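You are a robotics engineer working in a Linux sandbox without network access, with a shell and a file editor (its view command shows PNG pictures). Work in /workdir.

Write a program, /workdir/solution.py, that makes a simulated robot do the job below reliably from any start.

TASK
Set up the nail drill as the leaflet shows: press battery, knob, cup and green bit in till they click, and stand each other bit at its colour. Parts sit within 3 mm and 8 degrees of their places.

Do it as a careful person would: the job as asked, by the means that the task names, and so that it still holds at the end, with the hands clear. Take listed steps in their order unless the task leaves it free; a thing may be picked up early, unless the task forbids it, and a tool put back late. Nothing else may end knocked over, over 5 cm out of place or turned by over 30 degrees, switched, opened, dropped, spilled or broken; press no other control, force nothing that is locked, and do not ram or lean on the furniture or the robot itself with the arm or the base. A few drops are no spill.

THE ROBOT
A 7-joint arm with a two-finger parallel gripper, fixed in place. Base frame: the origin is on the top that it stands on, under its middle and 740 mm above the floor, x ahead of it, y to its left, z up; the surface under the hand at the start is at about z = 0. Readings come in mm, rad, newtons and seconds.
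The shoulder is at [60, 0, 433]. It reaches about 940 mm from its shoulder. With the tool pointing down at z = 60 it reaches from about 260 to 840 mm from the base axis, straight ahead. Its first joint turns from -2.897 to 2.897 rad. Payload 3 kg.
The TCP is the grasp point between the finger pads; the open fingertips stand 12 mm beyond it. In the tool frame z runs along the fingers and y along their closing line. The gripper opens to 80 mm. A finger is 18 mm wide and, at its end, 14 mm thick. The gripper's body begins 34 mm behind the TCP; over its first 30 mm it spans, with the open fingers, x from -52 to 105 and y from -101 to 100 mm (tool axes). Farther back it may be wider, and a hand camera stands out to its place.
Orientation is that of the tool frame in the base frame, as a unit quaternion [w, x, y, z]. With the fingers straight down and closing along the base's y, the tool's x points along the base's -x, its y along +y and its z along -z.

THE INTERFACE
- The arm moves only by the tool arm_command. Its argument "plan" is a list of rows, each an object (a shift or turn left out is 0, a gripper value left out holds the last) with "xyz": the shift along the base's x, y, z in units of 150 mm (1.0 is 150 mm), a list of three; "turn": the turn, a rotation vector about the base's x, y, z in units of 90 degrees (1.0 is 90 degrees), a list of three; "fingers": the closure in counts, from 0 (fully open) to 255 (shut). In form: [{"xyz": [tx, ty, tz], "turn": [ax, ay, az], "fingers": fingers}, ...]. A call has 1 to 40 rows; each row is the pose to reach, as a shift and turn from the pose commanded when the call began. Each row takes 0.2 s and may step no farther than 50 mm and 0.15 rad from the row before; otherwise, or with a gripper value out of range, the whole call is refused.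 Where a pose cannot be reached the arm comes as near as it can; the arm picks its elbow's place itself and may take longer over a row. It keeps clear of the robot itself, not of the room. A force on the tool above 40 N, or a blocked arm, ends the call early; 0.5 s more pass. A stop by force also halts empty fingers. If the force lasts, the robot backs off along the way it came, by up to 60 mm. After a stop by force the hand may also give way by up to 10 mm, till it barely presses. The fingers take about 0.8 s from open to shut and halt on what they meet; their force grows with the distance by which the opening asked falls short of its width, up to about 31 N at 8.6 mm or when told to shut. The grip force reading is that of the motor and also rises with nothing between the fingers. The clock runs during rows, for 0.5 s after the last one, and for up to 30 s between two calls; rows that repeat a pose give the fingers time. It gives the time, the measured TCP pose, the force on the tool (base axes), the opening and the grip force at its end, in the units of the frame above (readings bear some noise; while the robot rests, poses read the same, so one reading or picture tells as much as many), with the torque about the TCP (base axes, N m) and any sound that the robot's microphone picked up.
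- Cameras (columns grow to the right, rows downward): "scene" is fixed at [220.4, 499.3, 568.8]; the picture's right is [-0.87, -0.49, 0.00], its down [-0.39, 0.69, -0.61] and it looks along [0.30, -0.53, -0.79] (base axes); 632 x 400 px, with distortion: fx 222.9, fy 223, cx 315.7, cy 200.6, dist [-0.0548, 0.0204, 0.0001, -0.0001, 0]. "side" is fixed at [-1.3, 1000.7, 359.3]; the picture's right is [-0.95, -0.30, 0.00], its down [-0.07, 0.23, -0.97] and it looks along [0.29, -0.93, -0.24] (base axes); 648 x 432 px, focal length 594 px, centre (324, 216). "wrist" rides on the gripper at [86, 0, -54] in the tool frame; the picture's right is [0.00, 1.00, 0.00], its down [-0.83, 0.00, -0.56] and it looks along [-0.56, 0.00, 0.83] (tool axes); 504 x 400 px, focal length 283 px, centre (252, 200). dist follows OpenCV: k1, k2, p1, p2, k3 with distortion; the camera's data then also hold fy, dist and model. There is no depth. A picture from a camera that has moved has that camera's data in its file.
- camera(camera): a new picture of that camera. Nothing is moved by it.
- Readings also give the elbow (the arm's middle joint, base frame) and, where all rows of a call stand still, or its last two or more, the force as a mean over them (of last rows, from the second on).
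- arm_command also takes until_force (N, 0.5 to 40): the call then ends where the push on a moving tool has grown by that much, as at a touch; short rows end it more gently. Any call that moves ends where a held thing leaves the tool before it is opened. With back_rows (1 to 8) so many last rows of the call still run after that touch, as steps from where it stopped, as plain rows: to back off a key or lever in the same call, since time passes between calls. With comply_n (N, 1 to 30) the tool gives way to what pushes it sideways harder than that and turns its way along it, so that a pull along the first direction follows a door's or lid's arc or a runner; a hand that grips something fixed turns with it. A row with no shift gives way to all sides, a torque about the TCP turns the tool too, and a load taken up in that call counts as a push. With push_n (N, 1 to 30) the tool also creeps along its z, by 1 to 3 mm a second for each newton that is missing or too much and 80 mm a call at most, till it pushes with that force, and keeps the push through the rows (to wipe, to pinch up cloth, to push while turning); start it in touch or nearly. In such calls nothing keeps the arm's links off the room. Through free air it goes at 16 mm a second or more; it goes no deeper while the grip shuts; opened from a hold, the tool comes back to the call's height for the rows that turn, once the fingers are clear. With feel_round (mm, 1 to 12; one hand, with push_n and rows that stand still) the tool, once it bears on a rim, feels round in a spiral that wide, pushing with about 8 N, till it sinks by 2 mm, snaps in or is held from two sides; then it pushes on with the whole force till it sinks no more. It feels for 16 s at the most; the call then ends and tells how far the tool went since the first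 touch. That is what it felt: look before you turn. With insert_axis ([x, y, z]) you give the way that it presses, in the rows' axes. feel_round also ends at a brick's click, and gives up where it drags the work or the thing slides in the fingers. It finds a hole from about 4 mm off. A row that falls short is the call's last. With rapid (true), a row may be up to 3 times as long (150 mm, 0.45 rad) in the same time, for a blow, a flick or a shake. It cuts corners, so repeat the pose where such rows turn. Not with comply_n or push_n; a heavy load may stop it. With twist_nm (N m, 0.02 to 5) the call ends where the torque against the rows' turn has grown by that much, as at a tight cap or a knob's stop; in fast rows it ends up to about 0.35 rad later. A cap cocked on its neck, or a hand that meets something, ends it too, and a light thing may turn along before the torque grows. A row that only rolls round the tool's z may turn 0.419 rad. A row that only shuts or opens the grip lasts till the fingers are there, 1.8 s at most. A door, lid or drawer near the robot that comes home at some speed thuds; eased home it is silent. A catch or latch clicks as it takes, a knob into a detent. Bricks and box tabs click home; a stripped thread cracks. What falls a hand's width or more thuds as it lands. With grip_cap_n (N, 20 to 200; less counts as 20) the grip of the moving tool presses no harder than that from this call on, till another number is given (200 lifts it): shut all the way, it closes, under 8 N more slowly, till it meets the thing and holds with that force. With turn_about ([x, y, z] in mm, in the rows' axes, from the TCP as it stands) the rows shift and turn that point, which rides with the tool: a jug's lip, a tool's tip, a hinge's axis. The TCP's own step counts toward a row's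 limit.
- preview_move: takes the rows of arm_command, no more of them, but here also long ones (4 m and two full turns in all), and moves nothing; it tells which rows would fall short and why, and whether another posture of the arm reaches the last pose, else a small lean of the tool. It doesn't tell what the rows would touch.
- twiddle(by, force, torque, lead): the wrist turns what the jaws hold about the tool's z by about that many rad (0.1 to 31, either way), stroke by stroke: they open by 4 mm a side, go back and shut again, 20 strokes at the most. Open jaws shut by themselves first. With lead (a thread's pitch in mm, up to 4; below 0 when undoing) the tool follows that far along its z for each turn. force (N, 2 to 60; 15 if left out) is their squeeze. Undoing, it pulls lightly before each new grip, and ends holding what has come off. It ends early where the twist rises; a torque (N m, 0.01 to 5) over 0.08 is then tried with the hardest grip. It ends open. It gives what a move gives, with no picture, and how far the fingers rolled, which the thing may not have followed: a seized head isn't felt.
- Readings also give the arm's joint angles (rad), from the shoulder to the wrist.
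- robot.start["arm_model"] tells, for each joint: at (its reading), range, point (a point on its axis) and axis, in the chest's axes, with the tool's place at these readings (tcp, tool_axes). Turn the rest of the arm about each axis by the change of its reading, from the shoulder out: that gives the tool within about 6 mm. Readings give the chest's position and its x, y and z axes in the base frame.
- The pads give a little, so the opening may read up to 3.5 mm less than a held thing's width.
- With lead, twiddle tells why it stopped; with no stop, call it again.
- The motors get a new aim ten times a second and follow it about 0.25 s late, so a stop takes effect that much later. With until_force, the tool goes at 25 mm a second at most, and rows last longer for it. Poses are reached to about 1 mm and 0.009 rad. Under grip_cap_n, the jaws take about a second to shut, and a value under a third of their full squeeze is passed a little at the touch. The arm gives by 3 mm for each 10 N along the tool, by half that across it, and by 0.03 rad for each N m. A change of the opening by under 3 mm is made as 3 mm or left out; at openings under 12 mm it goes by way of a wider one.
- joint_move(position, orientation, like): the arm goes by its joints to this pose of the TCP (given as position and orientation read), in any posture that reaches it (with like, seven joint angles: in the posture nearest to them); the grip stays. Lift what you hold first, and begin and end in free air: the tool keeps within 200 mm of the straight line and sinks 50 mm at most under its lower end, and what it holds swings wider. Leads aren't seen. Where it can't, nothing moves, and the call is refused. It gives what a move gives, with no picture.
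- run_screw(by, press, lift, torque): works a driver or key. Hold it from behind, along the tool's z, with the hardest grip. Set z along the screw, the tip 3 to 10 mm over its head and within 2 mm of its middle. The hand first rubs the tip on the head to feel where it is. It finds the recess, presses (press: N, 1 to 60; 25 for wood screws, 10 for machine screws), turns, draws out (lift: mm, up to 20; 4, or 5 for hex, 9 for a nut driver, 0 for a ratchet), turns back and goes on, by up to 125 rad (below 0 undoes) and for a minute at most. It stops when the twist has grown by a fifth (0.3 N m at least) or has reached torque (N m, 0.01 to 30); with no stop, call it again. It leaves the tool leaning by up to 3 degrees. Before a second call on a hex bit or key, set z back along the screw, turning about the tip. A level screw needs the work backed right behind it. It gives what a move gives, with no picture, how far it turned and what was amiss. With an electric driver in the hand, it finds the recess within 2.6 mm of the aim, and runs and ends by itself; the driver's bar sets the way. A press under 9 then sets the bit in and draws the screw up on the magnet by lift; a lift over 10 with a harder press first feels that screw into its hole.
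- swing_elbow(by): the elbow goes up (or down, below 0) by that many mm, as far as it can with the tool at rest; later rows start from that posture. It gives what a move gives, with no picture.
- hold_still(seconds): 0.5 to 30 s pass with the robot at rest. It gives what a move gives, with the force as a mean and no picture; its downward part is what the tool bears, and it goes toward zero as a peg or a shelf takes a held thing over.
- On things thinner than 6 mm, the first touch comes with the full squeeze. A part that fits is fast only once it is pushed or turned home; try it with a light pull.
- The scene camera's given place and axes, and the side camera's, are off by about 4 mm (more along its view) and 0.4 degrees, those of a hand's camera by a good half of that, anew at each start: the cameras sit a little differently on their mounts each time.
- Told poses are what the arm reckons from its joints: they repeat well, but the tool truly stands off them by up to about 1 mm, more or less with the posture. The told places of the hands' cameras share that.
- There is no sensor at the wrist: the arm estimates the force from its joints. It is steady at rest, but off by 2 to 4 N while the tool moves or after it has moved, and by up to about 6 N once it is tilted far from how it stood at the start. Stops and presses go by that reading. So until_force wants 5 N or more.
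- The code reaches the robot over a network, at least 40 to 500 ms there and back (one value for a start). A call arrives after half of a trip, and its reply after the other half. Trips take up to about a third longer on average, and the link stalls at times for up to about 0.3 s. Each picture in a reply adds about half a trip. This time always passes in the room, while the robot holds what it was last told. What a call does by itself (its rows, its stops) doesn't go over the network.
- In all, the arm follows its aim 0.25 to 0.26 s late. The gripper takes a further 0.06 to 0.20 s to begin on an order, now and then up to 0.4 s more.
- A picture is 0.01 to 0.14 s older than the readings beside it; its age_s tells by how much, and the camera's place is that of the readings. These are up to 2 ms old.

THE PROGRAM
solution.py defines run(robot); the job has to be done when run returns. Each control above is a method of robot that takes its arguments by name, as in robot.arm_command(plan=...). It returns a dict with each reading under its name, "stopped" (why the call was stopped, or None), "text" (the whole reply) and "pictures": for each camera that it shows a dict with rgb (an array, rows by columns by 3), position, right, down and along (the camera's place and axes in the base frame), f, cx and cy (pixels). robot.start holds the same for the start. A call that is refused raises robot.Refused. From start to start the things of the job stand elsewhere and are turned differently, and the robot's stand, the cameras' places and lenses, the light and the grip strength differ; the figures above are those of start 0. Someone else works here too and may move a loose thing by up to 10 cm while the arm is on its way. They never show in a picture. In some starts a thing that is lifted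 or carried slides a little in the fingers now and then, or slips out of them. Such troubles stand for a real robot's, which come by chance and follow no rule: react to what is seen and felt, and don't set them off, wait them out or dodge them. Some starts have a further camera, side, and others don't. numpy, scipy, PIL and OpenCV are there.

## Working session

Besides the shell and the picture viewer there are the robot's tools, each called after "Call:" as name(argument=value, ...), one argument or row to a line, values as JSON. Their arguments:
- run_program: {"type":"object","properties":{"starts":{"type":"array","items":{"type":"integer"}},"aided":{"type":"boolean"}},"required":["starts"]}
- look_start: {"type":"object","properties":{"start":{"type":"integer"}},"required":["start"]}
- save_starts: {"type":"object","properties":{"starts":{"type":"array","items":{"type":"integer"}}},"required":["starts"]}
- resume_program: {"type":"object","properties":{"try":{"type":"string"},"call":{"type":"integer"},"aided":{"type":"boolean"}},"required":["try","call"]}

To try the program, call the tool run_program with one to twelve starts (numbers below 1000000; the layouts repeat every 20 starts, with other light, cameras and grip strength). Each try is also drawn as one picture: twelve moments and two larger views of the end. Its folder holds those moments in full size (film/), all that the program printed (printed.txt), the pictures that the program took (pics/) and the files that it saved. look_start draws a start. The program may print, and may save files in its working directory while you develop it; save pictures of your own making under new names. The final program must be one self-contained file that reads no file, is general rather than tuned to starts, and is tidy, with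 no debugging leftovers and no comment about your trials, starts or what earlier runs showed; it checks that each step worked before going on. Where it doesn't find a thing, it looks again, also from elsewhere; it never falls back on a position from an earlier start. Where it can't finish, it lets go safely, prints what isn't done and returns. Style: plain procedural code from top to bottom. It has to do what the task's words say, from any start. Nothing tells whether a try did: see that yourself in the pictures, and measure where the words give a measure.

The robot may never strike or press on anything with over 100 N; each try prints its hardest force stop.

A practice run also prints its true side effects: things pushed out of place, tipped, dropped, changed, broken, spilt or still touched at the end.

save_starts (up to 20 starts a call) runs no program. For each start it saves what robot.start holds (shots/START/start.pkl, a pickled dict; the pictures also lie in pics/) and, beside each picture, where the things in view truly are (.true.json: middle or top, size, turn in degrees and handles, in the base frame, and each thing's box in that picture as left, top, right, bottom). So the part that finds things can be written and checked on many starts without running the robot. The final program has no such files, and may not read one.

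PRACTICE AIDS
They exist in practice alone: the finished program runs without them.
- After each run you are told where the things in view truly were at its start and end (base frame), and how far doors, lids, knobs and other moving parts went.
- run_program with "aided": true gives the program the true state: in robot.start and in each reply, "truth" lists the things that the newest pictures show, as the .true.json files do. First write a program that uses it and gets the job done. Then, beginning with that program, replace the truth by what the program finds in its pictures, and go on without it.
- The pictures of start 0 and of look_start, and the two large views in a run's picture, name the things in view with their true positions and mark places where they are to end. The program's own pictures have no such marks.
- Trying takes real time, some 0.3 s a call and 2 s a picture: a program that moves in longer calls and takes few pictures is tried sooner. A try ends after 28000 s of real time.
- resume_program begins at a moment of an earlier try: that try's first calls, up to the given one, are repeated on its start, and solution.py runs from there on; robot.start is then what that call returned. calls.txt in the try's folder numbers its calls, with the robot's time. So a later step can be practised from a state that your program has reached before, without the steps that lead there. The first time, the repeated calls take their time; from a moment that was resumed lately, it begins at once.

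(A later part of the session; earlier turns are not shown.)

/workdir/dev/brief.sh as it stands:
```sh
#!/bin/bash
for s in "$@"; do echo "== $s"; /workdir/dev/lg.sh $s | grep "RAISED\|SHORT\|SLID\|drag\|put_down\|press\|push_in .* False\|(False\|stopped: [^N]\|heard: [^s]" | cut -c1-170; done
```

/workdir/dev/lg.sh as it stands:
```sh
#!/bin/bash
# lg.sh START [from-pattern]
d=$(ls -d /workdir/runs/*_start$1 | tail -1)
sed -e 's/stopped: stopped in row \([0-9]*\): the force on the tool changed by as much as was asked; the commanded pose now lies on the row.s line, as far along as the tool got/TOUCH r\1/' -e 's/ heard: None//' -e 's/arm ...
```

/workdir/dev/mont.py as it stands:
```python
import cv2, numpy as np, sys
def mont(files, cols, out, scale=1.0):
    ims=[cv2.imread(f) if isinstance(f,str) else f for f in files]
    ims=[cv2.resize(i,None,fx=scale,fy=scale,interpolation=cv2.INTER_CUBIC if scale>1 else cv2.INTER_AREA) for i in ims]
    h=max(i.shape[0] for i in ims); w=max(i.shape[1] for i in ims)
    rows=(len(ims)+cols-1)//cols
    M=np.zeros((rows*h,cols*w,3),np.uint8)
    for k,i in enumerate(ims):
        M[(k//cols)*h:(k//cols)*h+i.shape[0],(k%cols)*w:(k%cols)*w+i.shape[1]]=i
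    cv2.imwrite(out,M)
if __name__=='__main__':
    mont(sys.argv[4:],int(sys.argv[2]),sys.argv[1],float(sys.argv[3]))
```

```bash
cd /workdir && cat src/g_look.py src/h_plan.py
```

```text
# ---------------------------------------------------------------- looking about

def camera_pose(eye, along, down):
    """The tool's pose that has its camera at a place, looking one way."""
    return compose((eye, frame(along, np.cross(down, along))), inverse(CAMERA))


def overview(azimuth, radius=215, height=490, lean=0.33):
    """A picture from high above the mat, in a list that is empty if the arm cannot get there."""
    outward = heading(np.radians(azimuth))
    eye = SHOULDER * (1, 1, 0) + radius * outward + height * Z
    found = easy_postures(camera_pose(eye, lean * outward - Z, outward))
    return [snapshot()] if len(found) and travel(found[strain(found).argmin()]) else []


def first_survey():
    """Pictures of the whole mat. They also tell the colours' balance and where walls may be."""
    views = [view for azimuth in state['azimuths'] for view in overview(azimuth)]
    if not views:
        raise Failed('the arm could not rise to look about')
    balance_colours(views)
    for farther in ((-55, -90, -125), (85, 120)):
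        for azimuth in farther:
            state['mat'] = mat_edges(views)
            if inside_mat(SHOULDER + 430 * heading(np.radians(azimuth))) < 0:
                break
            views += overview(azimuth)
            state['azimuths'].append(azimuth)
    state['mat'] = mat_edges(views)
    state['walls'] = walls_round_mat()
    return views


def survey():
    """Pictures of the whole mat, from other places each time."""
    if not state['walls']:
        return first_survey()
    return [view for azimuth in sorted(state['azimuths']) for view in
            overview(azimuth + dice.uniform(-12, 12), dice.uniform(190, 290), dice.uniform(440, 500), dice.uniform(0.1, 0.35))]


def views_of(point, distance, count, *but):
    """Pictures of a place from different sides, past all but these things."""
    views, blocks, screens = [], obstacles() + [LOW_AIR], obstacles(*but)
    for _ in range(count):
        choices = []
        for _ in range(250):
            sides, farther = heading(dice.uniform(0, 2 * np.pi, 2)), dice.uniform() ** 2
            along = unit(sides[0] * dice.uniform(0.2, 1) - Z)
            eye = point - along * distance * (1 + farther)
            found = easy_postures(camera_pose(eye, along, sides[1]))
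            if len(found) and clearance(np.linspace(point - 25 * along, eye, 20)[None], 6, screens)[0] > 0:
                alike = sum(max(0, 1 - angle_between(along, eye_of(view)[1][:, 2]) / 50) for view in views)
                costs = strain(found) + 0.1 * ((found - joints()) ** 2).sum(1) + 6 * alike + 4 * farther
                choices.append((costs.min(), found[costs.argmin()]))
        for _, posture in sorted(choices, key=lambda each: each[0]):
            if spare_room(posture[None], blocks)[0] > 20 and travel(posture):
                views.append(snapshot())
                break
    if not views:
        raise Failed('the camera could not get near')
    return views


def is_gone(name, views):
    """Whether views show that a thing is no longer where it was."""
    rows = fit(name, things[name], views, (3, 3, 1.5, 2, 2, 2), (10, 6, 3, 2))[1]
    return len(rows) > 25 and support(rows).mean() < 0.15


def lose(name):
    things.pop(name)
    state['seated'] = [each for each in state['seated'] if each != name]
    state['lost'] = True
    raise Failed(f'the {name} is not where it was')


def look():
    """A picture that has to agree with what is known of the things in it."""
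    view = snapshot()
    for name in things:
        if name not in state['seated'] and state['alarms'].count(name) < 3 and is_gone(name, [view]):
            state['alarms'].append(name)
            lose(name)
    return view


def refine(name, views):
    """Improves the pose of a thing from views near by."""
    leeway, pivot = (2, 2, 1, 2, 2, 2), None
    if name in MARKS:
        leeway = 0.7, 0.7, 0.4, 0.01, 0.01, 0.5
    elif name in state['seated']:
        leeway, pivot = (0.4, 0.4, 0.5, 1.5, 1.5, 1), np.zeros(3)
    elif name in ('battery', 'knob') and things[name][1][2, 2] > 0.995:
        leeway = 2, 2, 1, 0.2, 0.2, 2
    pose, rows = fit(name, things[name], views, leeway, pivot=pivot)
    if len(rows) < 12 or support(rows).mean() < 0.2:
        lose(name)
    return pose


def settled(name, pose, views):
    """A part's pose put at the very height where it rests."""
    heights = floating(name, pose)
    height = heights[abs(heights).argmin()]
    if abs(height) > 4:
        return pose
    if pose[1][2, 2] < 0.985:
        return fit(name, shifted(pose, -Z * height), views, (2, 2, 0.3, 3, 3, 3))[0]
    middle, rotation = SHAPES[name][0]['middle'], frame(Z, pose[1][:, 0])
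    pose = apply(pose, middle) - middle, rotation
    heights = floating(name, pose)
    lean = 2 if name in RINGS else 0.3
    return fit(name, shifted(pose, -Z * heights[abs(heights).argmin()]), views, (2, 2, 0.2, lean, lean, 3))[0]


def inspect(name, guess):
    """Looks closely at where a part seems to be; true if it is found there or near by."""
    for _ in range(2):
        things[name] = guess
        views = views_of(middle_of(name, guess), 130 + 0.6 * size_of(name)[2], 2, name)
        found = search_part(name, views, 2, [guess])
        if found and found[0][0] > 18:
            things[name] = settled(name, found[0][1], views)
            if not any(is_gone(name, [view]) for view in views):
                return True
        found = search_part(name, views[-1:], 2)
        if not found or found[0][0] < 12:
            break
        guess = found[0][1]
    del things[name]
    return False


def offset_from_seat(name, views):
    """How far the views show a part to stand over its seat; None if they don't show it there."""
    seat = seat_of(name)
    tried = [fit(name, shifted(seat, Z * rise), views, (0.6, 0.6, 4, 2, 2, 2), (9, 6, 4, 2, 2), pivot=np.zeros(3))
             for rise in (0, 5, 10)]
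    pose, rows = max(tried, key=lambda each: merit(each[1]))
    if len(rows) > 12 and support(rows).mean() > 0.2 and angle_between(pose[1][:, 2], seat[1][:, 2]) < 8:
        if np.linalg.norm((pose[0] - seat[0])[:2]) < 2.5:
            return pose[0][2] - seat[0][2]
    return None


def inspect_seat(name):
    """Looks closely at a part's seat; true if the part is in it, if only part of the way."""
    if base_of(name) not in things:
        return False
    offset = offset_from_seat(name, views_of(middle_of(name, seat_of(name)), 150, 2, name, base_of(name)))
    if offset is not None:
        things[name] = shifted(seat_of(name), Z * offset)
    return offset is not None


def move_with_dock():
    for name in PARTS:
        if name in state['seated'] and base_of(name) in things:
            things[name] = seat_of(name)


def measure_dock():
    """Measures the dock and what sits on it from near by. The first time, this also tells how the camera sits."""
    views = views_of(things['dock'][0], 190, 2 if state['calibrated'] else 6, 'dock', *state['seated'])
    if not state['calibrated']:
        calibrate(views)
    things['dock'] = refine('dock', views)
    if any(is_gone('dock', [view]) for view in views):
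        lose('dock')
    state['calibrated'] = True
    move_with_dock()
    for name in state['seated']:
        if is_gone(name, views):
            lose(name)


def take_stock():
    """Finds all things whose places are not known, or no longer right."""
    state['doubted'] = [name for name in state['brought'] if name not in things and name != state['held']]
    views = survey()
    gone = [name for name in things if is_gone(name, views)]
    for name in set(gone) - set(state['seated']):
        del things[name]
    moved = [name for name in MARKS if name not in things]
    for name in moved:
        things[name] = search_large(name, views)
    move_with_dock()
    guesses = {}
    for name in ('handpiece', 'cup', 'battery', 'knob', 'green', 'red', 'blue', 'yellow', 'black'):
        if name not in things and name != state['held']:
            guesses[name] = [pose for _, pose in search_part(name, views)]
            things.update({name: pose for pose in guesses[name][:1]})
    try:
        if 'dock' in moved or set(gone) & set(state['seated']):
            measure_dock()
        for name in set(moved) - {'dock'}:
            things[name] = fit(name, things[name], views, (5, 5, 0.2, 0.01, 0.01, 2))[0]
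        for name in list(guesses):
            things.pop(name, None)
            if not (name in state['doubted'] and inspect_seat(name)):
                any(inspect(name, guess) for guess in guesses[name][:3])
            del guesses[name]
    finally:
        for name in guesses:
            things.pop(name, None)
    state['lost'], state['doubted'] = False, []


# ---------------------------------------------------------------- choosing grasps

PAD = 4 * Z
STAND_OFF = 60
HOVER = 22
AWKWARD = 12


def square_holds(name):
    """Ways to hold a part between the pads (its pose in the tool's frame), each with what speaks against it."""
    found = []
    for slant in np.arange(-150, 151, 7.5):
        axis = turn(Y * np.radians(slant)) @ -Z
        hides_tip = -72 < slant < -35
        for roll in (0, np.pi / 2) if name == 'battery' else (0,):
            hold = PAD - axis * PARTS[name]['grip'], frame(axis, np.cross(Y, axis)) @ turn(Z * roll)
            found.append((abs(slant) / 20 + max(-slant, 0) / 40 + 4 * hides_tip + roll, hold))
    return found


def rough_holds(name, pose):
    """Ways to hold a part that only serve to move it: also askew in the fingers, or off their middle."""
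    found = [(0, hold) for _, hold in square_holds(name)]
    for _ in range(0 if name == 'battery' else 600):
        tilt, (along, aside) = dice.uniform(-1, 1), dice.uniform(-1, 1, 2) * (6, 1.5)
        rotation = turn(Z * dice.uniform(0, 2 * np.pi)) @ frame(-Z) @ turn(Y * tilt)
        hand = apply(pose, Z * (PARTS[name]['grip'] + along)) - rotation @ (PAD + Y * aside), rotation
        hold = compose(inverse(hand), (pose[0], frame(pose[1][:, 2], Z)))
        if abs(hold[1][1, 2]) < 0.72:
            found.append((0.5 + 6 * hold[1][1, 2] ** 2 + abs(along) / 5 + abs(aside), hold))
    return found


def width_in(name, hold):
    """How wide a part is between the pads, a thin shank aside."""
    corners = corners_of(name)
    return np.ptp(apply(hold, corners[np.hypot(corners[:, 0], corners[:, 1]) > 1.8])[:, 1])


def stances(name, pose, hold, opening, taking):
    """The tool's poses that have a part in this hold, raised a little where the fingers would meet the ground."""
    if name == 'battery':
        rotations = pose[1] @ spin(2, np.array([0, np.pi])) @ hold[1].T
    else:
        rotations = frame(pose[1][:, 2], Z) @ spin(2, np.arange(24) * np.pi / 12) @ hold[1].T
    positions = pose[0] - rotations @ hold[0]
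    tips = carried((positions, rotations), finger_points(opening))
    rises = np.maximum(ground_under(tips) + 1.2 - tips[..., 2], 0).max(1)
    in_pad = apply(hold, Z * PARTS[name]['grip']) - PAD - rotations[:, 2] * rises[:, None]
    good = abs(in_pad).max(1) < 6.5 if taking else rises < 5
    return (positions + np.outer(rises, Z))[good], rotations[good]


def route(poses, blocks):
    """A posture for the first pose from which the arm goes straight on through the others: (cost, posture)."""
    found = easy_postures(poses[0])
    if not len(found):
        return np.inf, None
    costs = strain(found) + 0.1 * np.maximum(20 - arm_clearance(found, blocks), 0)
    best = np.inf, None
    for _ in range(3):
        if costs.min() > best[0]:
            break
        path = [found[costs.argmin()]]
        for pose in poses[1:]:
            path.append(None if path[-1] is None else follow(path[-1], pose))
        if path[-1] is not None and limit_room(np.array(path)).min() > 0.03:
            spare = arm_clearance(np.array(path), blocks).min()
            if spare > 0:
                cost = strain(np.array(path)).max() + 0.1 * max(20 - spare, 0)
                best = min(best, (cost, path[0]), key=lambda each: each[0])
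        costs[abs(found - path[0]).max(1) < 0.4] = np.inf
    return best


def lift_for(name, pose):
    """How far a part has to rise before it is free."""
    return 8 + max(0, -floating(name, pose)[1])


def best_stance(name, pose, hold, rise, taking, limit=np.inf):
    """How the hand best takes a part at a pose, or leaves it there; None if there is no way under the limit's cost.

    The empty hand comes or goes along its fingers. The part goes straight up, or comes straight down, by rise.
    """
    blocks, best = obstacles(name), None
    way = [(STAND_OFF, 0), (0, 0), (0, rise), (40, rise)] if taking else [(0, rise), (0, 0), (STAND_OFF, 0)]
    steps = np.vstack([(0, 0)] + [np.linspace(a, b, 4) for a, b in zip(way, way[1:])])
    for play, handicap in ((14, 0), (9, 1.5), (6, 3)):
        opening = width_in(name, hold) + play
        if handicap > limit or opening > 78:
            continue
        positions, rotations = stances(name, pose, hold, opening, taking)
        spares = np.full(len(positions), 40.0)
        for back, up in steps:
            free = spares > 0
            if free.any():
                poses = positions[free] - rotations[free, :, 2] * back + Z * up, rotations[free]
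                spares[free] = np.minimum(spares[free], hand_clearance(poses, opening, blocks))
        ranked = []
        for stance, spare in zip(zip(positions, rotations), spares):
            crowding = handicap + 0.4 * max(10 - spare, 0) + state['shyness'] * dice.uniform()
            found = postures(stance) if spare > 0 and crowding < limit else []
            if len(found):
                ranked.append((crowding + strain(found).min(), crowding, stance))
        for least, crowding, stance in sorted(ranked, key=lambda each: each[0]):
            if least < limit - 0.3:
                cost, posture = route([backed(shifted(stance, Z * up), back) for back, up in way], blocks)
                if cost + crowding < limit:
                    limit = cost + crowding
                    best = dict(cost=limit, stance=stance, posture=posture, opening=opening)
    return best


def plan_pick(name, pose, holds, goals, rise):
    """How best to take a part from a pose so that it can be left at one of some others; None if there is no way."""
    best, limit = None, np.inf
    for cost, hold in sorted(holds, key=lambda each: each[0]):
        if cost > limit - 0.3 or apply(hold, corners_of(name))[:, 2].min() < -29:
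            continue
        taking = best_stance(name, pose, hold, lift_for(name, pose), True, limit - cost)
        for goal in goals if taking else []:
            spent = cost + taking['cost']
            leaving = best_stance(name, goal, compose(inverse(taking['stance']), pose), rise, False, limit - spent)
            if leaving:
                limit = spent + leaving['cost']
                best = dict(taking, cost=limit, goal=goal)
    return best


def plan_to_seat(name, pose):
    return plan_pick(name, pose, square_holds(name), [seat_of(name)], PARTS[name]['depth'] + HOVER)


def plan_ahead(name, pose):
    """The plan to take a part from a pose to its seat, once the parts before it are in theirs."""
    known = dict(things)
    for other in list(PARTS)[:list(PARTS).index(name)]:
        if other not in RINGS:
            things[other] = seat_of(other)
    plan = plan_to_seat(name, pose)
    things.clear()
    things.update(known)
    return plan


def lying(name, level):
    """The rotation that a part comes to rest in on its side, heading this way."""
    corners = corners_of(name) - Z * 0.63 * size_of(name)[2]
    rotations = [frame(level + Z * rise, np.cross(Z, level)) for rise in np.linspace(-0.25, 0.25, 21)]
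    return max(rotations, key=lambda rotation: (corners @ rotation[2]).min())


def resting(name, spot, rotation):
    """The pose of a part that rests at a spot."""
    pose = spot - rotation @ SHAPES[name][0]['middle'], rotation
    return shifted(pose, -Z * floating(name, pose)[1])


def free_places(name, count):
    """Poses for a part to rest in on the open mat."""
    spots_ = SHOULDER * (1, 1, 0) + heading(dice.uniform(-2, 2, 800)) * dice.uniform(330, 600, (800, 1))
    room = np.min([distance_to(each, spots_ + 20 * Z) for each in obstacles(name) if each is not TABLE], 0)
    room = np.minimum(room, inside_mat(spots_))
    for index, spot in enumerate(spots_[np.argsort(-np.minimum(room, 140), kind='stable')[:count]]):
        level = turn(Z * dice.uniform(-1.7, 1.7)) @ unit((SHOULDER - spot) * (1, 1, 0))
        stands = name in ('battery', 'knob') and index % 2 == 0
        yield resting(name, spot, frame(Z, level) if stands else lying(name, level))


def board_places(name):
    """Poses for a bit to lie in on a board, its head towards an edge, where the hand can come at it from low down."""
    for board in BOARDS if name in BITS else ():
        for edge in np.array([(52, 0, 0), (-52, 0, 0), (0, 87, 0), (0, -87, 0)]):
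            level = things[board][1] @ turn(Z * dice.uniform(-0.6, 0.6)) @ unit(edge)
            yield resting(name, apply(things[board], edge), lying(name, level))


def good_places(name):
    """Resting places from which a part can be taken to its seat, each with the cost of that, the best first."""
    places = [(plan_ahead(name, pose), pose) for pose in (*board_places(name), *free_places(name, 10))]
    return sorted([(plan['cost'], pose) for plan, pose in places if plan], key=lambda each: each[0])


def plan_drag(name):
    """How the fingertips best bear on a lying part and draw it towards more room; None if there is no way."""
    blocks, corners = obstacles(name), apply(things[name], corners_of(name))
    width = size_of(name)[1]
    top = apply(things[name], Z * PARTS[name]['grip']) + Z * width / 2
    shifts = np.vstack([0 * Z, 35 * heading(np.arange(24) * np.pi / 12)])
    room = sum(np.min([distance_to(each, top + shifts + Z * up) for each in blocks if each is not TABLE], 0)
               for up in (0, 50))
    for shift in shifts[np.argsort(-room)][:(room > room[0]).sum()]:
        swept = corners + np.linspace(0 * Z, shift, 8)[:, None] + 3 * Z
        spares = clearance(swept, 0, blocks)
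        if spares.min() < min(spares[0], 1) - 0.5:
            continue
        leans = heading(dice.uniform(0, 2 * np.pi, 1500)) * dice.uniform(0, 0.9, (1500, 1))
        rotations = turn(leans) @ spin(2, dice.uniform(0, 2 * np.pi, 1500)) @ frame(-Z)
        positions = top - rotations[:, :, 2] * TIP
        offsets = [shift * share - 2 * Z for share in (0, 0.3, 0.6, 1)] + [-rotations[:, :, 2] * back for back in (20, 60)]
        spares = np.min([hand_clearance((positions + offset, rotations), width / 2, blocks) for offset in offsets], 0)
        costs = np.linalg.norm(leans, axis=1) + 4 * abs(rotations[:, 2, 1]) - 2 * abs(rotations[:, :, 1] @ unit(shift))
        for index in [index for index in np.argsort(costs) if spares[index] > 0][:30]:
            stance = positions[index], rotations[index]
            end = shifted(stance, shift)
            posture = route([backed(stance, STAND_OFF), stance, end, backed(end, STAND_OFF)], blocks)[1]
            if posture is not None:
                return dict(stance=stance, posture=posture, shift=shift)
    return None
```

```bash
cd /workdir && cat src/i_job.py dev/x_debug.py
```

```text
# ---------------------------------------------------------------- taking and placing

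# Where to try next when a part lands beside its way in: along and across the line of sight, in steps.
TRIES = [(0, 0), (1, 0), (-1, 0), (0, 1), (0, -1), (2, 0), (-2, 0), (1, 1), (-1, -1), (1, -1), (-1, 1)]
PATIENCE = 7


def go_to(plan):
    if not plan or not travel(plan['posture']):
        raise Failed('the arm found no way')


def measure_hold(view, *guesses):
    """Finds how the held part sits in the fingers: as it was gripped, unless the picture is clearly against that."""
    name, hand = state['held'], tool()
    pivot = apply(inverse(state['grasped']), PAD)
    pose, rows = fit(name, compose(hand, state['grasped']), [view], (0.3, 0.6, 0.3, 2, 1, 1), axes=hand[1], pivot=pivot)
    best = 1.2 * merit(rows) + 3, pose, rows
    guesses = list(guesses)
    for slide, swivel in grid([0, -4, 4, -9, 9], [0, -0.2, 0.2, -0.45, 0.45]):
        rotation = turn(Y * swivel) @ state['grasped'][1]
        guesses.append((PAD - rotation @ (pivot + Z * slide), rotation))
    for guess in guesses:
        pose, rows = fit(name, compose(hand, guess), [view], (2, 1, 2, 3, 4, 3), (9, 6, 4, 2, 2), hand[1], pivot)
        if merit(rows) > best[0] and len(rows) > 12:
            best = merit(rows), pose, rows
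            state['grasped'] = compose(inverse(hand), pose)
    if len(best[2]) < 12 or support(best[2]).mean() < 0.2:
        raise Failed(f'the {name} is not seen in the fingers')
    state['hold'] = compose(inverse(hand), best[1])


def pick(name, plan):
    """Takes a part and lifts it clear."""
    set_fingers(plan['opening'])
    go_to(plan)
    start, grip, views = state['aim'], Z * PARTS[name]['grip'], []
    rise = lift_for(name, things[name])
    try:
        for distance in (28, 6, 0):
            views.append(look())
            pose = refine(name, views)
            grasp = shifted(plan['stance'], (apply(pose, grip) - apply(things[name], grip)) * (1, 1, 0))
            tips = apply(grasp, finger_points(gap()))
            if distance or size_of(name)[1] > 15 or (tips[:, 2] - ground_under(tips)).min() > 2.5:
                feel_to(backed(grasp, distance))
            else:
                feel_to(shifted(grasp, 2 * Z), 2)
                glide(shifted(grasp, -4 * Z), 0.7, until_force=5)
                glide(shifted(grasp, Z * (tool()[0][2] + 0.7 - grasp[0][2])))
        set_fingers(0)
        position, rotation = compose(inverse(tool()), pose)
        squared = frame(rotation[:, 2] * (1, 0, 1), rotation[:, 0])
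        middle = (position + rotation @ grip) * (1, 0, 1)
        if not 0.5 * size_of(name)[1] < gap() < width_in(name, (position, rotation)) + 3:
            lose(name)
    except Failed:
        set_fingers(plan['opening'])
        glide(start, 5, until_force=10)
        raise
    del things[name]
    state['held'], state['origin'] = name, pose
    state['hold'] = state['grasped'] = middle - squared @ grip, squared
    feel_to(shifted(state['aim'], Z * rise), 3, 12)
    feel_to(backed(state['aim'], 40), 6, 12)
    measure_hold(snapshot(), (middle - rotation @ grip, rotation))


def let_go(opening, rise=0):
    """Eases off, rises by so much, opens the fingers and draws them back."""
    name = state['held']
    glide(shifted(state['aim'], Z * ((tool()[0] - state['aim'][0])[2] + rise)), 2)
    things[name], state['held'] = compose(tool(), state['hold']), None
    set_fingers(opening)
    glide(backed(state['aim'], STAND_OFF), 6, until_force=12)


def over_seat(name, height):
    """The tool's pose that has the held part this high over its seat, turned as little as can be."""
    seat = seat_of(name)
    rotation = state['aim'][1] @ state['hold'][1]
    if name == 'battery':
        rotation = frame(Z, seat[1][:, 0] * (seat[1][:, 0] @ rotation[:, 0]))
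    return compose((apply(seat, Z * height), frame(seat[1][:, 2], rotation[:, 0])), inverse(state['hold']))


def push_in(name, goal, rim):
    """Pushes the tool down towards a pose till the part is home; false if it is held up this high over it."""
    axis, idle = seat_of(name)[1][:, 2], np.array(state['reading']['force'])
    glide(shifted(goal, -axis), 1.5, until_force=6)
    for _ in range(PARTS[name]['depth'] + 25):
        push, left = (state['reading']['force'] - idle) @ axis, (tool()[0] - goal[0]) @ axis
        if clicked():
            break
        if left > rim and push > 7:
            return False
        if left < -6 or push > (32 if PARTS[name]['clicks'] else 5 if left < 3 else 10):
            break
        glide(shifted(state['aim'], -axis), 1)
    return True


def clicked():
    return 'snap' in state['heard'] or 'click' in state['heard']


def press(name):
    """Presses with the shut fingers on a part that stands in its seat; true if it clicks."""
    seat = seat_of(name)
    hold = Z * (TIP + size_of(name)[2]), frame(-Z)
    plan = best_stance(name, seat, hold, 30, False)
    set_fingers(0)
    go_to(plan)
    state['heard'] = ''
    push_in(name, plan['stance'], 30)
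    glide(shifted(plan['stance'], Z * 50), 5)
    return clicked()


def place(name):
    """Brings the held part to its seat, puts it in and lets go of it."""
    base, depth, views = base_of(name), PARTS[name]['depth'], []
    plan = best_stance(name, seat_of(name), state['hold'], depth + HOVER, False)
    go_to(plan)
    state['brought'].add(name)
    try:
        for height in (10, 4, 3):
            views.append(look())
            things[base] = refine(base, views)
            measure_hold(views[-1])
            feel_to(over_seat(name, depth + height), 3)
        sight = frame(Z, seat_of(name)[0] - eye_of(views[-1])[0])
        state['heard'] = ''
        for along, across in TRIES:
            aside = sight @ (along, across, 0) * PARTS[name]['play']
            feel_to(shifted(over_seat(name, depth + 3), aside), 2)
            if push_in(name, shifted(over_seat(name, 0), aside), depth - 3):
                break
            glide(shifted(state['aim'], Z * 7), 3)
            measure_hold(look())
        else:
            raise Failed(f'the {name} did not find its way in')
        if not clicked():
            offset = offset_from_seat(name, [snapshot()])
            if offset is None or offset > depth - 5:
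                raise Failed(f'the {name} did not go in')
    except Failed:
        if state['held']:
            glide(shifted(state['aim'], Z * (depth + 10)), 3, until_force=15)
        raise
    let_go(plan['opening'])
    finish(name, clicked())


def finish(name, fast):
    """Makes sure that a part in its seat is all the way home."""
    if PARTS[name]['clicks'] and not fast:
        fast = press(name)
    things[name], view = seat_of(name), snapshot()
    offset = offset_from_seat(name, [view])
    if (is_gone(name, [view]) or (offset or 0) > 4) if fast else (offset is None or abs(offset) > 2):
        if not inspect_seat(name) or abs(things[name][0] - seat_of(name)[0]).max() > 2.5:
            lose(name)
    things[name] = seat_of(name)
    state['seated'].append(name)


def put_down(places=()):
    """Lays the held part down: in one of these poses, else on the open mat, else where it was taken from."""
    name = state['held']
    for pose in (*places, *free_places(name, 30), state['origin']):
        plan = best_stance(name, pose, state['hold'], HOVER, False)
        if plan and travel(plan['posture']):
            if glide(shifted(plan['stance'], Z * 6), 4, until_force=6):
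                glide(shifted(plan['stance'], -Z * 12), 1, until_force=5)
            let_go(plan['opening'], abs(tool()[1][2, 1]) * (plan['opening'] - gap()) / 2)
            inspect(name, things[name])
            return
    raise Failed(f'there was no place to put the {name} down')


def drag(name):
    """Draws a lying part out of a tight place, in the groove between the fingertips."""
    plan = plan_drag(name)
    set_fingers(size_of(name)[1] / 2)
    go_to(plan)
    refine(name, [look()])
    if glide(shifted(plan['stance'], Z * 8), until_force=8) and not glide(shifted(plan['stance'], -Z * 7), 0.7, until_force=5):
        glide(shifted(state['aim'], -2.5 * Z), 1)
        glide(shifted(state['aim'], plan['shift']), 2, until_force=15)
    glide(backed(state['aim'], STAND_OFF), 6, until_force=12)
    inspect(name, shifted(things[name], plan['shift'] / 2))


def is_lying(name, degrees=18):
    return name in things and angle_between(things[name][1][:, 2], Z) > degrees


def prepare(name):
    """Gives the plan to take a part to its seat. A lying part is first moved, if that makes it much easier."""
    plan, places = plan_ahead(name, things[name]), []
    for _ in range(5):
        if not is_lying(name) or (plan and plan['cost'] < AWKWARD):
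            break
        places = places or good_places(name)
        better = [pose for cost, pose in places if not plan or cost < plan['cost'] - 4][:5]
        move = better and plan_pick(name, things[name], rough_holds(name, things[name]), better, HOVER)
        if move:
            pick(name, move)
            put_down([move['goal'], *better])
        elif better and not plan and (is_lying(name, 60) or state['shyness'] > 1):
            drag(name)
        else:
            break
        if name not in things:
            raise Failed(f'the {name} was lost from sight')
        plan = plan_ahead(name, things[name])
    return plan


def install(name):
    """Gets a part from wherever it is into its place."""
    if state['lost'] or (name not in things and name != state['held']):
        take_stock()
    if base_of(name) not in things or (name not in things and name != state['held']):
        raise Failed(f'the {name} or its place was not found')
    if state['held']:
        measure_hold(snapshot())
        return place(name)
    offset = apply(inverse(seat_of(name)), things[name][0])
    if np.linalg.norm(offset[:2]) < 2.5 and offset[2] < (PARTS[name]['depth'] - 4 if PARTS[name]['clicks'] else 2):
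        return finish(name, False)
    plan = prepare(name)
    if not plan:
        raise Failed(f'the hand cannot get at the {name}')
    pick(name, plan)
    place(name)


def attempt(step, *arguments):
    """Runs a step; false, with a word on why, if it fails."""
    try:
        step(*arguments)
    except (Failed, state['robot'].Refused) as trouble:
        print(f'Trouble: {trouble}.')
        return False
    return True


def next_part(failures):
    """The part whose turn it is. Of the loose bits, those that lie flat need the most room on the dock and go first."""
    waiting = [name for name in PARTS if name not in state['seated']]
    if waiting[0] not in RINGS:
        return waiting[0]
    return min(waiting, key=lambda name: (name != state['held'], failures[name] >= PATIENCE,
                                          failures[name] - 3 * is_lying(name, 60), is_lying(name)))


def run(robot):
    state.update(robot=robot, reading=robot.start, heard='', held=None, hold=None, walls=[], azimuths=[50, 15, -20],
                 mount=upright(0, 0, 0), calibrated=False, lost=True, alarms=[], seated=[], shyness=0,
                 brought=set(), doubted=[])
    state['aim'] = tool()
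    glide(shifted(tool(), Z * (430 - tool()[0][2]) - 40 * unit((tool()[0] - SHOULDER) * (1, 1, 0))), 30)
    any(attempt(take_stock) for _ in range(4))
    for name in BITS:
        if is_lying(name) and not state['held'] and not state['lost']:
            attempt(prepare, name)
    failures = dict.fromkeys(PARTS, 0)
    while len(state['seated']) < len(PARTS):
        if state['lost']:
            attempt(take_stock)
        name = next_part(failures)
        if failures[name] >= PATIENCE:
            break
        state['shyness'] = failures[name]
        if state['held'] and (state['held'] != name or failures[name] in (2, 4) and not state['lost']):
            attempt(put_down)
        if not attempt(install, state['held'] or name):
            failures[name] += 1
        elif len(state['seated']) == len(PARTS):
            attempt(measure_dock)
    if state['held']:
        attempt(put_down)
    overview(15)
    waiting = [name for name in PARTS if name not in state['seated']]
    print('Not done: ' + ', '.join(waiting) if waiting else 'The nail drill is set up.')


# ---- development wrapper (not part of the final program)
import pickle,time,traceback
np.set_printoptions(suppress=True,linewidth=170,precision=1)
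LOG=open('log.txt','w'); COUNT=[0]; TRUTH={}
def log(*a): print(f"{state['reading']['time_s']:.0f}s",*a,file=LOG,flush=True)
NAMES={44:'black',46:'yellow',47:'red',48:'blue',49:'green'}
def tname(t):
    n=t['name']
    if 'polishing' in n: return NAMES[int(t['size'][2])]
    if 'knob' not in n and 'drill' not in n and 'handpiece' not in n: return None
    for k in ('battery','knob','cup','handpiece','dock','leaflet','board'):
        if k in n: return k
class Spy:
    def __init__(s,r): s.r=r; s.n=0
    def __getattr__(s,k):
        f=getattr(s.r,k)
        if k in('start','Refused'): return f
        def g(**kw):
            s.n+=1
            try: r=f(**kw)
            except s.r.Refused as e: log('  REFUSED',k,e); raise
            if k=='camera':
                for t in r.get('truth') or []:
                    if tname(t): TRUTH[tname(t)]=t
            elif r['stopped'] or r.get('heard'): log('  ',k,'call',s.n,'stopped:',r['stopped'],'heard:',r.get('heard'),'F',r['force'],'at',r['position'],'gap',r['finger_gap'])
            return r
        return g
_snapshot=snapshot
def snapshot():
    v=_snapshot(); COUNT[0]+=1; v['n']=COUNT[0]
    w=dict(v,image=(v['image']*255+.5).astype(np.uint8),level=None)
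    pickle.dump((w,dict(things),{k:x for k,x in state.items() if k not in('robot','reading')},{k:x for k,x in state['reading'].items() if k!='pictures'},dict(TRUTH)),open(f'v{COUNT[0]:03d}.pkl','wb'))
    return v
def err(name,pose):
    t=TRUTH.get(name)
    if not t: return ''
    c=middle_of(name,pose) if name!='dock' else pose[0]-Z*14
    return f"err {c-t['centre']} tilt {angle_between(pose[1][:,2],Z):.0f}:{t['tilt']}"
def hold_text():
    h=state['hold']; n=state['held']
    return f"grip@{apply(h,Z*PARTS[n]['grip'])} tip@{h[0]} slant {np.degrees(np.arctan2(-h[1][0,2],-h[1][2,2])):.1f} side {np.degrees(np.arcsin(h[1][1,2])):.1f} gap {gap()} {err(n,compose(tool(),h))}"
def wrap(name,after=None):
    f=globals()[name]
    def g(*a,**k):
        t=time.process_time()
        try: r=f(*a,**k)
        except Exception as e: log(name,a[0] if a and isinstance(a[0],str) else '','RAISED',repr(e),'v',COUNT[0],'call',state['robot'].n); raise
        log(name,a[0] if a and isinstance(a[0],str) else '',f'v{COUNT[0]} c{state["robot"].n} cpu{time.process_time()-t:.0f}',after(r,*a) if after else '')
        return r
    globals()[name]=g
wrap('inspect',lambda r,n,g:(r,err(n,things[n]) if r else g[0]))
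wrap('take_stock'); wrap('survey',lambda r:state['azimuths']); wrap('measure_dock',lambda r:f"{state['mount'][0]} {err('dock',things['dock'])}")
wrap('refine',lambda r,n,v:f"{r[0]} {err(n,r)}"); wrap('measure_hold',lambda r,v,*g:hold_text()+(' SLID' if r else ''))
def plan_text(r,n,p=None):
    p=p or things[n]
    if not r or p is not things[n]: return bool(r)
    h=compose(inverse(r['stance']),p)
    return f"cost {r['cost']:.1f} slant {np.degrees(np.arctan2(-h[1][0,2],-h[1][2,2])):.0f} skew {np.degrees(np.arcsin(h[1][1,2])):.0f} at {r['stance'][0]} open {r['opening']:.0f} q {r['posture']} goal {r['goal'][0]}"
wrap('plan_pick',lambda r,n,p,*a:plan_text(r,n,p)); wrap('plan_drag',lambda r,n:r and f"{r['stance'][0]} z {r['stance'][1][:,2]} shift {r['shift']}"); wrap('drag'); wrap('prepare')
wrap('push_in',lambda r,n,g,rim:f"{r} left {(tool()[0]-g[0])} F {state['reading']['force']} {state['heard']}")
wrap('offset_from_seat',lambda r,n,v:f"{r} {err(n,seat_of(n))}"); wrap('pick'); wrap('place'); wrap('put_down'); wrap('press')
_mh=measure_hold
def measure_hold(v,*g):
    a=state['grasped']; before=f"grasped grip@{apply(a,Z*PARTS[state['held']]['grip'])} tip@{a[0]}"
    if g: log('  ',before)
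    _mh(v,*g)
    if a is not state['grasped']: log('   SLID from',before)
_note=note
def note(reply,aim):
    d=np.array(reply['position'])-aim[0]
    if not reply['stopped'] and np.linalg.norm(d)>3 and np.linalg.norm(reply['force'])<7: log('   SHORT',d,'call',state['robot'].n,reply['text'][:200].replace('\n',' '))
    return _note(reply,aim)
_run=run
def run(robot):
    try: _run(Spy(robot))
    except Exception: traceback.print_exc(file=LOG); print('CRASH',traceback.format_exc()[-600:])
    print('cpu',round(time.process_time()),'pictures',COUNT[0]); LOG.close()
```

```bash
cd /workdir && dev/brief.sh 260 264 276 275 | cut -c1-200 | head -150
```

```text
== 260
344s push_in knob v44 c175 False left [0.3 0.1 8.7] F [-0.8, -1.1, 9.5] 
354s push_in knob v45 c183 False left [-0.2 -0.3 9. ] F [3.9, -1.8, 9.5] 
363s push_in knob v46 c190 False left [-1. 0.1 9. ] F [-2.1, -1.0, 7.2] 
372s push_in knob v47 c198 False left [-0.3 0.3 8.9] F [1.3, 2.9, 9.2] 
381s SHORT [-0. -0.7 3.3] call 206 time_s: 382.1 position: [320.9, 145.8, 62.8] orientation: [0.004, 1.0, -0.007, -0.003] force: [-0.3, -3.1, 2.2] torque: [-0.14, 0.17, 0
492s put_down v55 c254 cpu7 
544s place cup RAISED Failed('the second board is not where it was') v 62 call 283
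584s place cup RAISED Failed('the second board is not where it was') v 71 call 306
642s put_down v78 c335 cpu8 
995s pick blue RAISED Failed('the arm found no way') v 123 call 557
1072s pick blue RAISED Failed('the arm found no way') v 132 call 613
1081s pick blue RAISED Failed('the arm found no way') v 132 call 630
1096s pick blue RAISED Failed('the arm found no way') v 132 call 649
1106s pick blue RAISED Failed('the arm found no way') v 132 call 666
1119s pick blue RAISED Failed('the arm found no way') v 132 call 683
1131s pick blue RAISED Failed('the arm found no way') v 132 call 700
== 264
201s call 97 stopped: stopped in row 7: the held thing left the tool; the commanded pose is now the measured one F [-0.8, -0.2, -2.0] at [190.2, 453.4, 119.4] gap 0.0
203s pick battery RAISED Failed('the battery slipped out of the fingers') v 32 call 97
236s inspect battery v39 c113 cpu5 (False, array([309.8, 130.4, 34.8]))
247s inspect battery v41 c119 cpu5 (False, array([316.5, 130. , 41.2]))
264s inspect battery v43 c126 cpu6 (False, array([526.7, -78.3, 14.7]))
300s inspect battery v50 c143 cpu6 (False, array([363.4, 117.7, 10.1]))
382s pick battery RAISED Failed('the dock is not where it was') v 60 call 174
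382s prepare battery RAISED Failed('the dock is not where it was') v 60 call 174
452s pick battery RAISED Failed('the knob is not where it was') v 69 call 202
452s prepare battery RAISED Failed('the knob is not where it was') v 69 call 202
527s SLID from grasped grip@[1.2 0. 7.1] tip@[-42.4 -0. 27.3]
562s put_down v82 c251 cpu7 
672s press battery v90 c332 
839s SLID from grasped grip@[0.2 0. 2.9] tip@[-0.3 -0. 82.9]
1050s pick blue RAISED Failed('the arm found no way') v 142 call 593
1121s pick blue RAISED Failed('the arm found no way') v 151 call 653
1125s pick blue RAISED Failed('the arm found no way') v 151 call 670
1136s pick blue RAISED Failed('the arm found no way') v 151 call 687
1146s pick blue RAISED Failed('the arm found no way') v 151 call 704
1157s pick blue RAISED Failed('the arm found no way') v 151 call 717
1167s pick blue RAISED Failed('the arm found no way') v 151 call 734
== 276
260s SLID from grasped grip@[2.1 0. 10.5] tip@[-32.3 -0. 19. ]
294s put_down v36 c128 cpu6 
357s SHORT [0.3 -0.2 3.1] call 178 time_s: 357.5 position: [312.5, 67.2, 67.9] orientation: [-0.001, 0.15, 0.989, 0.001] force: [1.5, -1.4, 4.2] torque: [-0.05, -0.39, -0
476s SLID from grasped grip@[0.5 0. 4.5] tip@[4.2 -0. 37.3]
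602s place green RAISED Failed('the arm found no way') v 73 call 350
602s place green RAISED Failed('the arm found no way') v 74 call 367
638s put_down v76 c387 cpu5 
678s place green RAISED Failed('the arm found no way') v 80 call 424
678s place green RAISED Failed('the arm found no way') v 81 call 441
721s put_down v83 c462 cpu6 
764s place green RAISED Failed('the arm found no way') v 87 call 500
764s place green RAISED Failed('the arm found no way') v 88 call 517
764s place green RAISED Failed('the arm found no way') v 89 call 534
803s put_down v91 c549 cpu8 
== 275
232s SHORT [-0.3 -0.5 3. ] call 117 time_s: 233.0 position: [259.1, 162.5, 73.4] orientation: [-0.005, -0.077, 0.997, 0.0] force: [-1.4, 1.2, 6.7] torque: [-0.05, -0.07, 
237s SHORT [-0.3 -0.4 3. ] call 122 time_s: 238.1 position: [259.1, 162.6, 68.4] orientation: [-0.005, -0.077, 0.997, -0.001] force: [-1.7, 0.8, 6.3] torque: [-0.05, -0.0
382s put_down v52 c198 cpu5 
624s pick red RAISED Failed('the dock is not where it was') v 89 call 359
680s pick blue RAISED Failed('the hand was held up on its way') v 100 call 393
680s SLID from grasped grip@[0.1 0. 3.7] tip@[8.8 0. 35.5]
685s place blue RAISED Failed('the blue slipped out of the fingers') v 101 call 395
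738s pick yellow RAISED Failed('the red is not where it was') v 110 call 422
784s pick red RAISED Failed('the yellow is not where it was') v 119 call 450
836s call 483 stopped: stopped in row 7: the held thing left the tool; the commanded pose is now the measured one F [-1.1, 0.8, -0.3] at [291.6, -153.7, 108.7] gap 0.0
839s pick yellow RAISED Failed('the yellow slipped out of the fingers') v 130 call 483
958s refine blue RAISED Failed('the blue is not where it was') v 149 call 552
962s pick blue RAISED Failed('the blue is not where it was') v 149 call 554
1005s refine yellow RAISED Failed('the yellow is not where it was') v 158 call 579
1007s pick yellow RAISED Failed('the yellow is not where it was') v 158 call 581
1060s call 616 stopped: stopped in row 3: the force on the tool passed its limit at 40 N (the readings are from after the stop); the commanded pose is now the measured on
1065s pick blue RAISED Failed('the hand was held up on its way') v 169 call 617
1087s put_down v171 c629 cpu5 
1115s pick blue RAISED Failed('the hand was held up on its way') v 174 call 644
1115s SLID from grasped grip@[0.6 0. 3. ] tip@[9.2 0. 34.9]
1120s joint_move call 647 stopped: the held thing left the tool; the commanded pose is now the measured one F [-1.2, -0.8, 1.5] at [266.3, -68.3, 113.6] gap 0.0
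1121s place blue RAISED Failed('the blue slipped out of the fingers') v 175 call 647
1155s measure_dock RAISED Failed('the handpiece is not where it was') v 183 call 667
1155s take_stock RAISED Failed('the handpiece is not where it was') v 183 call 667
1232s inspect handpiece v195 c700 cpu9 (False, array([371.3, 173.9, 49.1]))
1352s inspect handpiece v217 c757 cpu5 (False, array([370.1, 173.4, 47.9]))
1405s inspect handpiece v229 c783 cpu13 (False, array([378.3, 168. , 50.3]))
1540s inspect handpiece v255 c843 cpu7 (False, array([368.3, 176.7, 51. ]))
```

```bash
cd /workdir && dev/lg.sh 260 "^9[6-9][0-9]s" | grep -v "plan_pick.*False" | cut -c1-260 | head -40; d=$(ls -d runs/*_start260 | tail -1); grep REFUSED $d/log.txt | cut -c1-400 | sed 's/^[0-9]*s//' | sort | uniq -c | sort -rn | head; d=$(ls -d runs/*_start276 | tail -1); grep REFUSED $d/log.txt | cut -c1-400 | sed 's/^[0-9]*s//' | sort | uniq -c | sort -rn | head; ls $d | head -20
```

```text
961s push_in red v121 c527 True left [-0.1 -0.3 0.4] F [0.2, -1.2, 13.4] 
961s offset_from_seat red v122 c528 -0.5760607079766373 err [0.9 0.2 -0.3] tilt 0:1
967s offset_from_seat red v123 c532 1.3583559587477296 err [0.9 0.2 -1.3] tilt 0:0
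967s place red v123 c532 cpu4 
967s plan_pick blue v123 c532 cost 8.4 slant 30 skew 0 at [179.3 -70.5 41.2] open 26 q [-1.9 0.9 1. 2.9 -1.4 1.1 -2.5] goal [354.4 194.6 21.2]
967s prepare blue v123 c532 
982s REFUSED joint_move it found no way there; nothing moved
984s REFUSED joint_move it found no way there; nothing moved
985s REFUSED joint_move it found no way there; nothing moved
989s REFUSED joint_move it found no way there; nothing moved
995s REFUSED joint_move it found no way there; nothing moved
995s pick blue RAISED Failed('the arm found no way') v 123 call 557
995s plan_pick yellow v123 c557 cost 0.6 slant -0 skew 0 at [310.4 -129.7 44.9] open 24 q [0. 0.4 -0.2 2.8 1.5 0.1 -1.8] goal [384.9 184.9 21.2]
995s prepare yellow v123 c557 
1008s refine yellow v124 c563 [310.3 -128.2 3.8] err [0.3 -0.1 -1.4] tilt 2:3
1011s refine yellow v125 c565 [310.7 -128.4 4.1] err [0.4 -0.3 -1.1] tilt 3:3
1013s refine yellow v126 c567 [310.9 -128.3 4.5] err [0.3 -0.3 -0.8] tilt 3:3
1021s grasped grip@[0. 0. 3.8] tip@[-1.5 0. 40.8]
1021s measure_hold v127 c572 grip@[-0. 0.1 3.8] tip@[-0.4 0.3 40.8] slant -0.6 side -0.4 gap 9.4 err [-0.6 -0.2 -0.3] tilt 3:3
1021s pick yellow v127 c572 
1031s refine dock v128 c576 [328.3 165. 39.7] err [1.3 0. -0.3] tilt 0:0
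1031s measure_hold v128 c576 grip@[-0.4 0.6 3.2] tip@[-1.1 0.6 40.2] slant -1.1 side 0.0 gap 9.4 err [-0.1 -0.1 -0.4] tilt 1:1
1034s refine dock v129 c578 [328. 164.9 39.4] err [1. -0.1 -0.6] tilt 0:0
1034s measure_hold v129 c578 grip@[-0. 0.1 3.7] tip@[-0.3 0.1 40.7] slant -0.3 side -0.0 gap 9.4 err [-0.1 -0.7 -1.1] tilt 1:1
1036s refine dock v130 c580 [327.8 164.9 39.3] err [0.8 -0.1 -0.7] tilt 0:0
1036s measure_hold v130 c580 grip@[-0.1 0.2 3.7] tip@[-0.9 0.1 40.7] slant -1.4 side 0.1 gap 9.4 err [0.3 -0.7 -1. ] tilt 1:1
1039s call 583 TOUCH r15 F [0.8, -0.5, 1.0] at [384.7, 184.7, 62.4] gap 9.4
1044s push_in yellow v130 c585 True left [0.3 0.3 0.1] F [-0.9, -0.3, 7.0] 
1044s offset_from_seat yellow v131 c586 0.08393506949215279 err [-0.5 -0.3 -0.9] tilt 0:1
1051s offset_from_seat yellow v132 c590 0.31734531080941863 err [0.5 -0.3 -0.9] tilt 0:0
1051s place yellow v132 c590 cpu4 
1051s plan_pick blue v132 c590 cost 9.6 slant 30 skew 0 at [179.3 -70.5 41.2] open 26 q [-1.9 0.9 1. 2.9 -1.4 1.1 -2.5] goal [354. 194.4 21.3]
1051s prepare blue v132 c590 
1066s REFUSED joint_move it found no way there; nothing moved
1068s REFUSED joint_move it found no way there; nothing moved
1072s REFUSED joint_move it found no way there; nothing moved
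1072s pick blue RAISED Failed('the arm found no way') v 132 call 613
1072s plan_pick blue v132 c613 cost 9.7 slant 30 skew -0 at [179.2 -71. 41.2] open 26 q [-1.9 0.8 1. 2.9 -1.3 1. -2.4] goal [354. 194.4 21.3]
1072s prepare blue v132 c613 
1081s REFUSED joint_move it found no way there; nothing moved
    117    REFUSED joint_move it found no way there; nothing moved
    124    REFUSED joint_move it found no way there; nothing moved
calls.txt
film
film.png
log.txt
pics
printed.txt
solution.py
v001.pkl
v002.pkl
v003.pkl
v004.pkl
v005.pkl
v006.pkl
v007.pkl
v008.pkl
v009.pkl
v010.pkl
v011.pkl
v012.pkl
v013.pkl
```

```bash
cd /workdir && for d in runs/*; do n=$(grep -c REFUSED $d/log.txt 2>/dev/null); [ -n "$n" ] && [ "$n" != 0 ] && echo $d $n; done | tail -40; cat dev/lib.py
```

```text
runs/013_start208 21
runs/013_start225 21
runs/017_start221 6
runs/017_start228 8
runs/017_start234 4
runs/017_start245 4
runs/018_start217 102
runs/018_start219 3
runs/018_start230 27
runs/018_start246 14
runs/019_start217 2
runs/021_start237 26
runs/021_start250 2
runs/022_start260 117
runs/022_start262 7
runs/022_start263 7
runs/022_start264 115
runs/022_start267 6
runs/022_start269 2
runs/022_start271 22
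runs/022_start272 7
runs/022_start273 8
runs/022_start275 5
runs/022_start276 124
runs/022_start278 27
import sys,glob,pickle,os,time; sys.path.insert(0,'/workdir/dev')
from mont import mont
for _f in sorted(glob.glob('/workdir/src/*.py')): exec(compile(open(_f).read(),_f,'exec'))
np.set_printoptions(suppress=True,linewidth=170,precision=2)
NAMES={44:'black',46:'yellow',47:'red',48:'blue',49:'green'}
def tname(t):
    n=t['name']
    if 'polishing' in n: return NAMES[int(t['size'][2])]
    if 'knob' not in n and 'drill' not in n and 'handpiece' not in n: return None
    for k in ('battery','knob','cup','handpiece','dock','leaflet','board'):
        if k in n: return k
def rdir(s): return sorted(glob.glob(f'/workdir/runs/*_start{s}'))[0]
def truths(r,T=None):
    T={} if T is None else T
    for t in r['truth']:
        n=tname(t)
        if not n: continue
        c=np.array(t['centre'],float); yaw=np.radians(t['yaw'])
        if n=='board': n='first board' if np.arctan2(c[1],c[0])>0.15 else 'second board'
        if n=='leaflet': p=compose(upright(c[0],c[1],0,yaw+np.pi/2),upright(-96.5,0,0))
        elif n in PARTS: p=upright(c[0],c[1],t['foot_top_z'][0],yaw)
        else: p=upright(c[0],c[1],40 if n=='dock' else 20,yaw)
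        T[n]=dict(t,pose=p)
    return T
def rd(f): return pickle.load(open(f,'rb'))
STARTS=[100,101,110,114,103,107,109,112,115,116,117,119]
class FakeRobot:
    def camera(self,camera): return self.r
state.update(robot=FakeRobot(),mount=upright(0,0,0),balance=np.ones(3,np.float32),walls=[],held=None,heard='',doubted=[],brought=set())
def view_of(f):
    r=rd(f); state['robot'].r=r; state['reading']=r['reading']; v=snapshot(); v['r']=r; v['name']=os.path.basename(f); return v
def quick_balance(views):
    im=np.vstack([v['image'][::4,::4].reshape(-1,3) for v in views])+1e-3; m=(im[:,1]>im[:,0]*1.04)&(im[:,1]>im[:,2])&(im[:,1]>.25)&(im[:,0]>im[:,1]*.6)
    L=np.log(im[m]); state['balance']=(np.exp(-np.median(L-L[:,1:2],0))*(0.87,1,0.93)).astype(np.float32)
def draw(v,items,zoom=3,half=None,at=None):
    im=cv2.cvtColor((np.clip(v['image']*state['balance'],0,1)**0.8*255).astype(np.uint8),cv2.COLOR_RGB2BGR)
    if half:
        c=project(v,at if at is not None else apply(items[0][1],Z*size_of(items[0][0])[2]/2)).round().astype(int); o=c-half
        im=cv2.warpAffine(im,np.float32([[1,0,-o[0]],[0,1,-o[1]]]),(2*half,2*half))
    else: o=np.zeros(2)
    im=cv2.resize(im,None,fx=zoom,fy=zoom,interpolation=cv2.INTER_CUBIC)
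    for name,pose in items:
        for colour,P,u,n in outline(name,pose,v,solids(v,name)):
            d,c=nearest_edges(v,colour,u,n,2); s=c*np.exp(-.5*(d/1.2)**2)
            for a,b in zip(u,s):
                x,y=((a-o+.5)*zoom).astype(int); cv2.rectangle(im,(x,y),(x+(zoom>2),y+(zoom>2)),(0,255,0) if b>.3 else (255,0,255),-1)
    return im
def first_truths(s):
    T={}
    for t in [dict(truth=json.load(open(f'/workdir/shots/{s%20}/pics/000_{c}.true.json'))['things']) for c in ('scene','wrist')]+[rd(f) for f in sorted(glob.glob(rdir(s)+'/*.pkl'),key=lambda f:-rd(f)['reading']['time_s'])]: truths(t,T)
    return T
import json
def world(s):
    t,st=rd(f'/workdir/out/world{s}.pkl'); things.clear(); things.update(t); state.update(st)
def show(ims,cols):
    os.system('rm -f /workdir/out/a.png'); mont(ims,cols,'/workdir/out/a.png')
def load(run,n):
    d=sorted(glob.glob(f'/workdir/runs/*_start{run}'))[-1] if isinstance(run,int) else run
    v,t,st,r,T=rd(f'{d}/v{n:03d}.pkl'); v['image']=v['image'].astype(np.float32)/255; v['level']=light_level(v['image'])
    things.clear(); things.update(t); state.update(st); state['reading']=r; v['T']=T
    if 'balance' not in st: state['balance']=np.ones(3,np.float32)
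    return v
def plan_map(title='',extra=(),S=0.42):
    im=np.full((int(1100*S),int(1600*S),3),255,np.uint8)
    px=lambda P:np.c_[(850-P[:,1])*S,(900-P[:,0])*S].astype(np.int32)
    G=grid(np.arange(-200,900,8.),np.arange(-750,850,8.),[0]); 
    for p in px(G[inside_mat(G)>0]): cv2.circle(im,tuple(p),2,(215,235,215),-1)
    for b in STAND[:3]: cv2.polylines(im,[cv2.convexHull(px(apply(b[:2],grid([-1,1],[-1,1],[-1,1])*b[2])))],True,(90,90,90),1)
    C=dict(green=(0,160,0),red=(0,0,255),blue=(255,0,0),yellow=(0,200,220),cup=(180,100,255),handpiece=(0,120,255))
    for n,p in list(things.items())+list(extra):
        P=apply(p,corners_of(n)) if n!='leaflet' else apply(blocks_of(n,p)[0][:2],grid([-1,1],[-1,1],[-1,1])*blocks_of(n,p)[0][2])
        h=cv2.convexHull(px(P))
        if n in PARTS: cv2.fillConvexPoly(im,h,C.get(n,(0,0,0))); cv2.circle(im,tuple(px(p[0][None])[0]),2,(0,0,0),-1)
        else: cv2.polylines(im,[h],True,(40,120,180) if 'board' in n else (0,0,0),1)
    for n,at in RINGS.items(): cv2.circle(im,tuple(px(apply(things['dock'],[(*at,0)]))[0]),3,C.get(n,(0,0,0)),1)
    cv2.putText(im,title,(4,20),0,.7,(0,0,200),2)
    return im
def stacked(poses): return np.array([p for p, _ in poses]), np.array([r for _, r in poses])
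def slant_of(h): return np.degrees(np.arctan2(-h[1][0,2],-h[1][2,2]))
```

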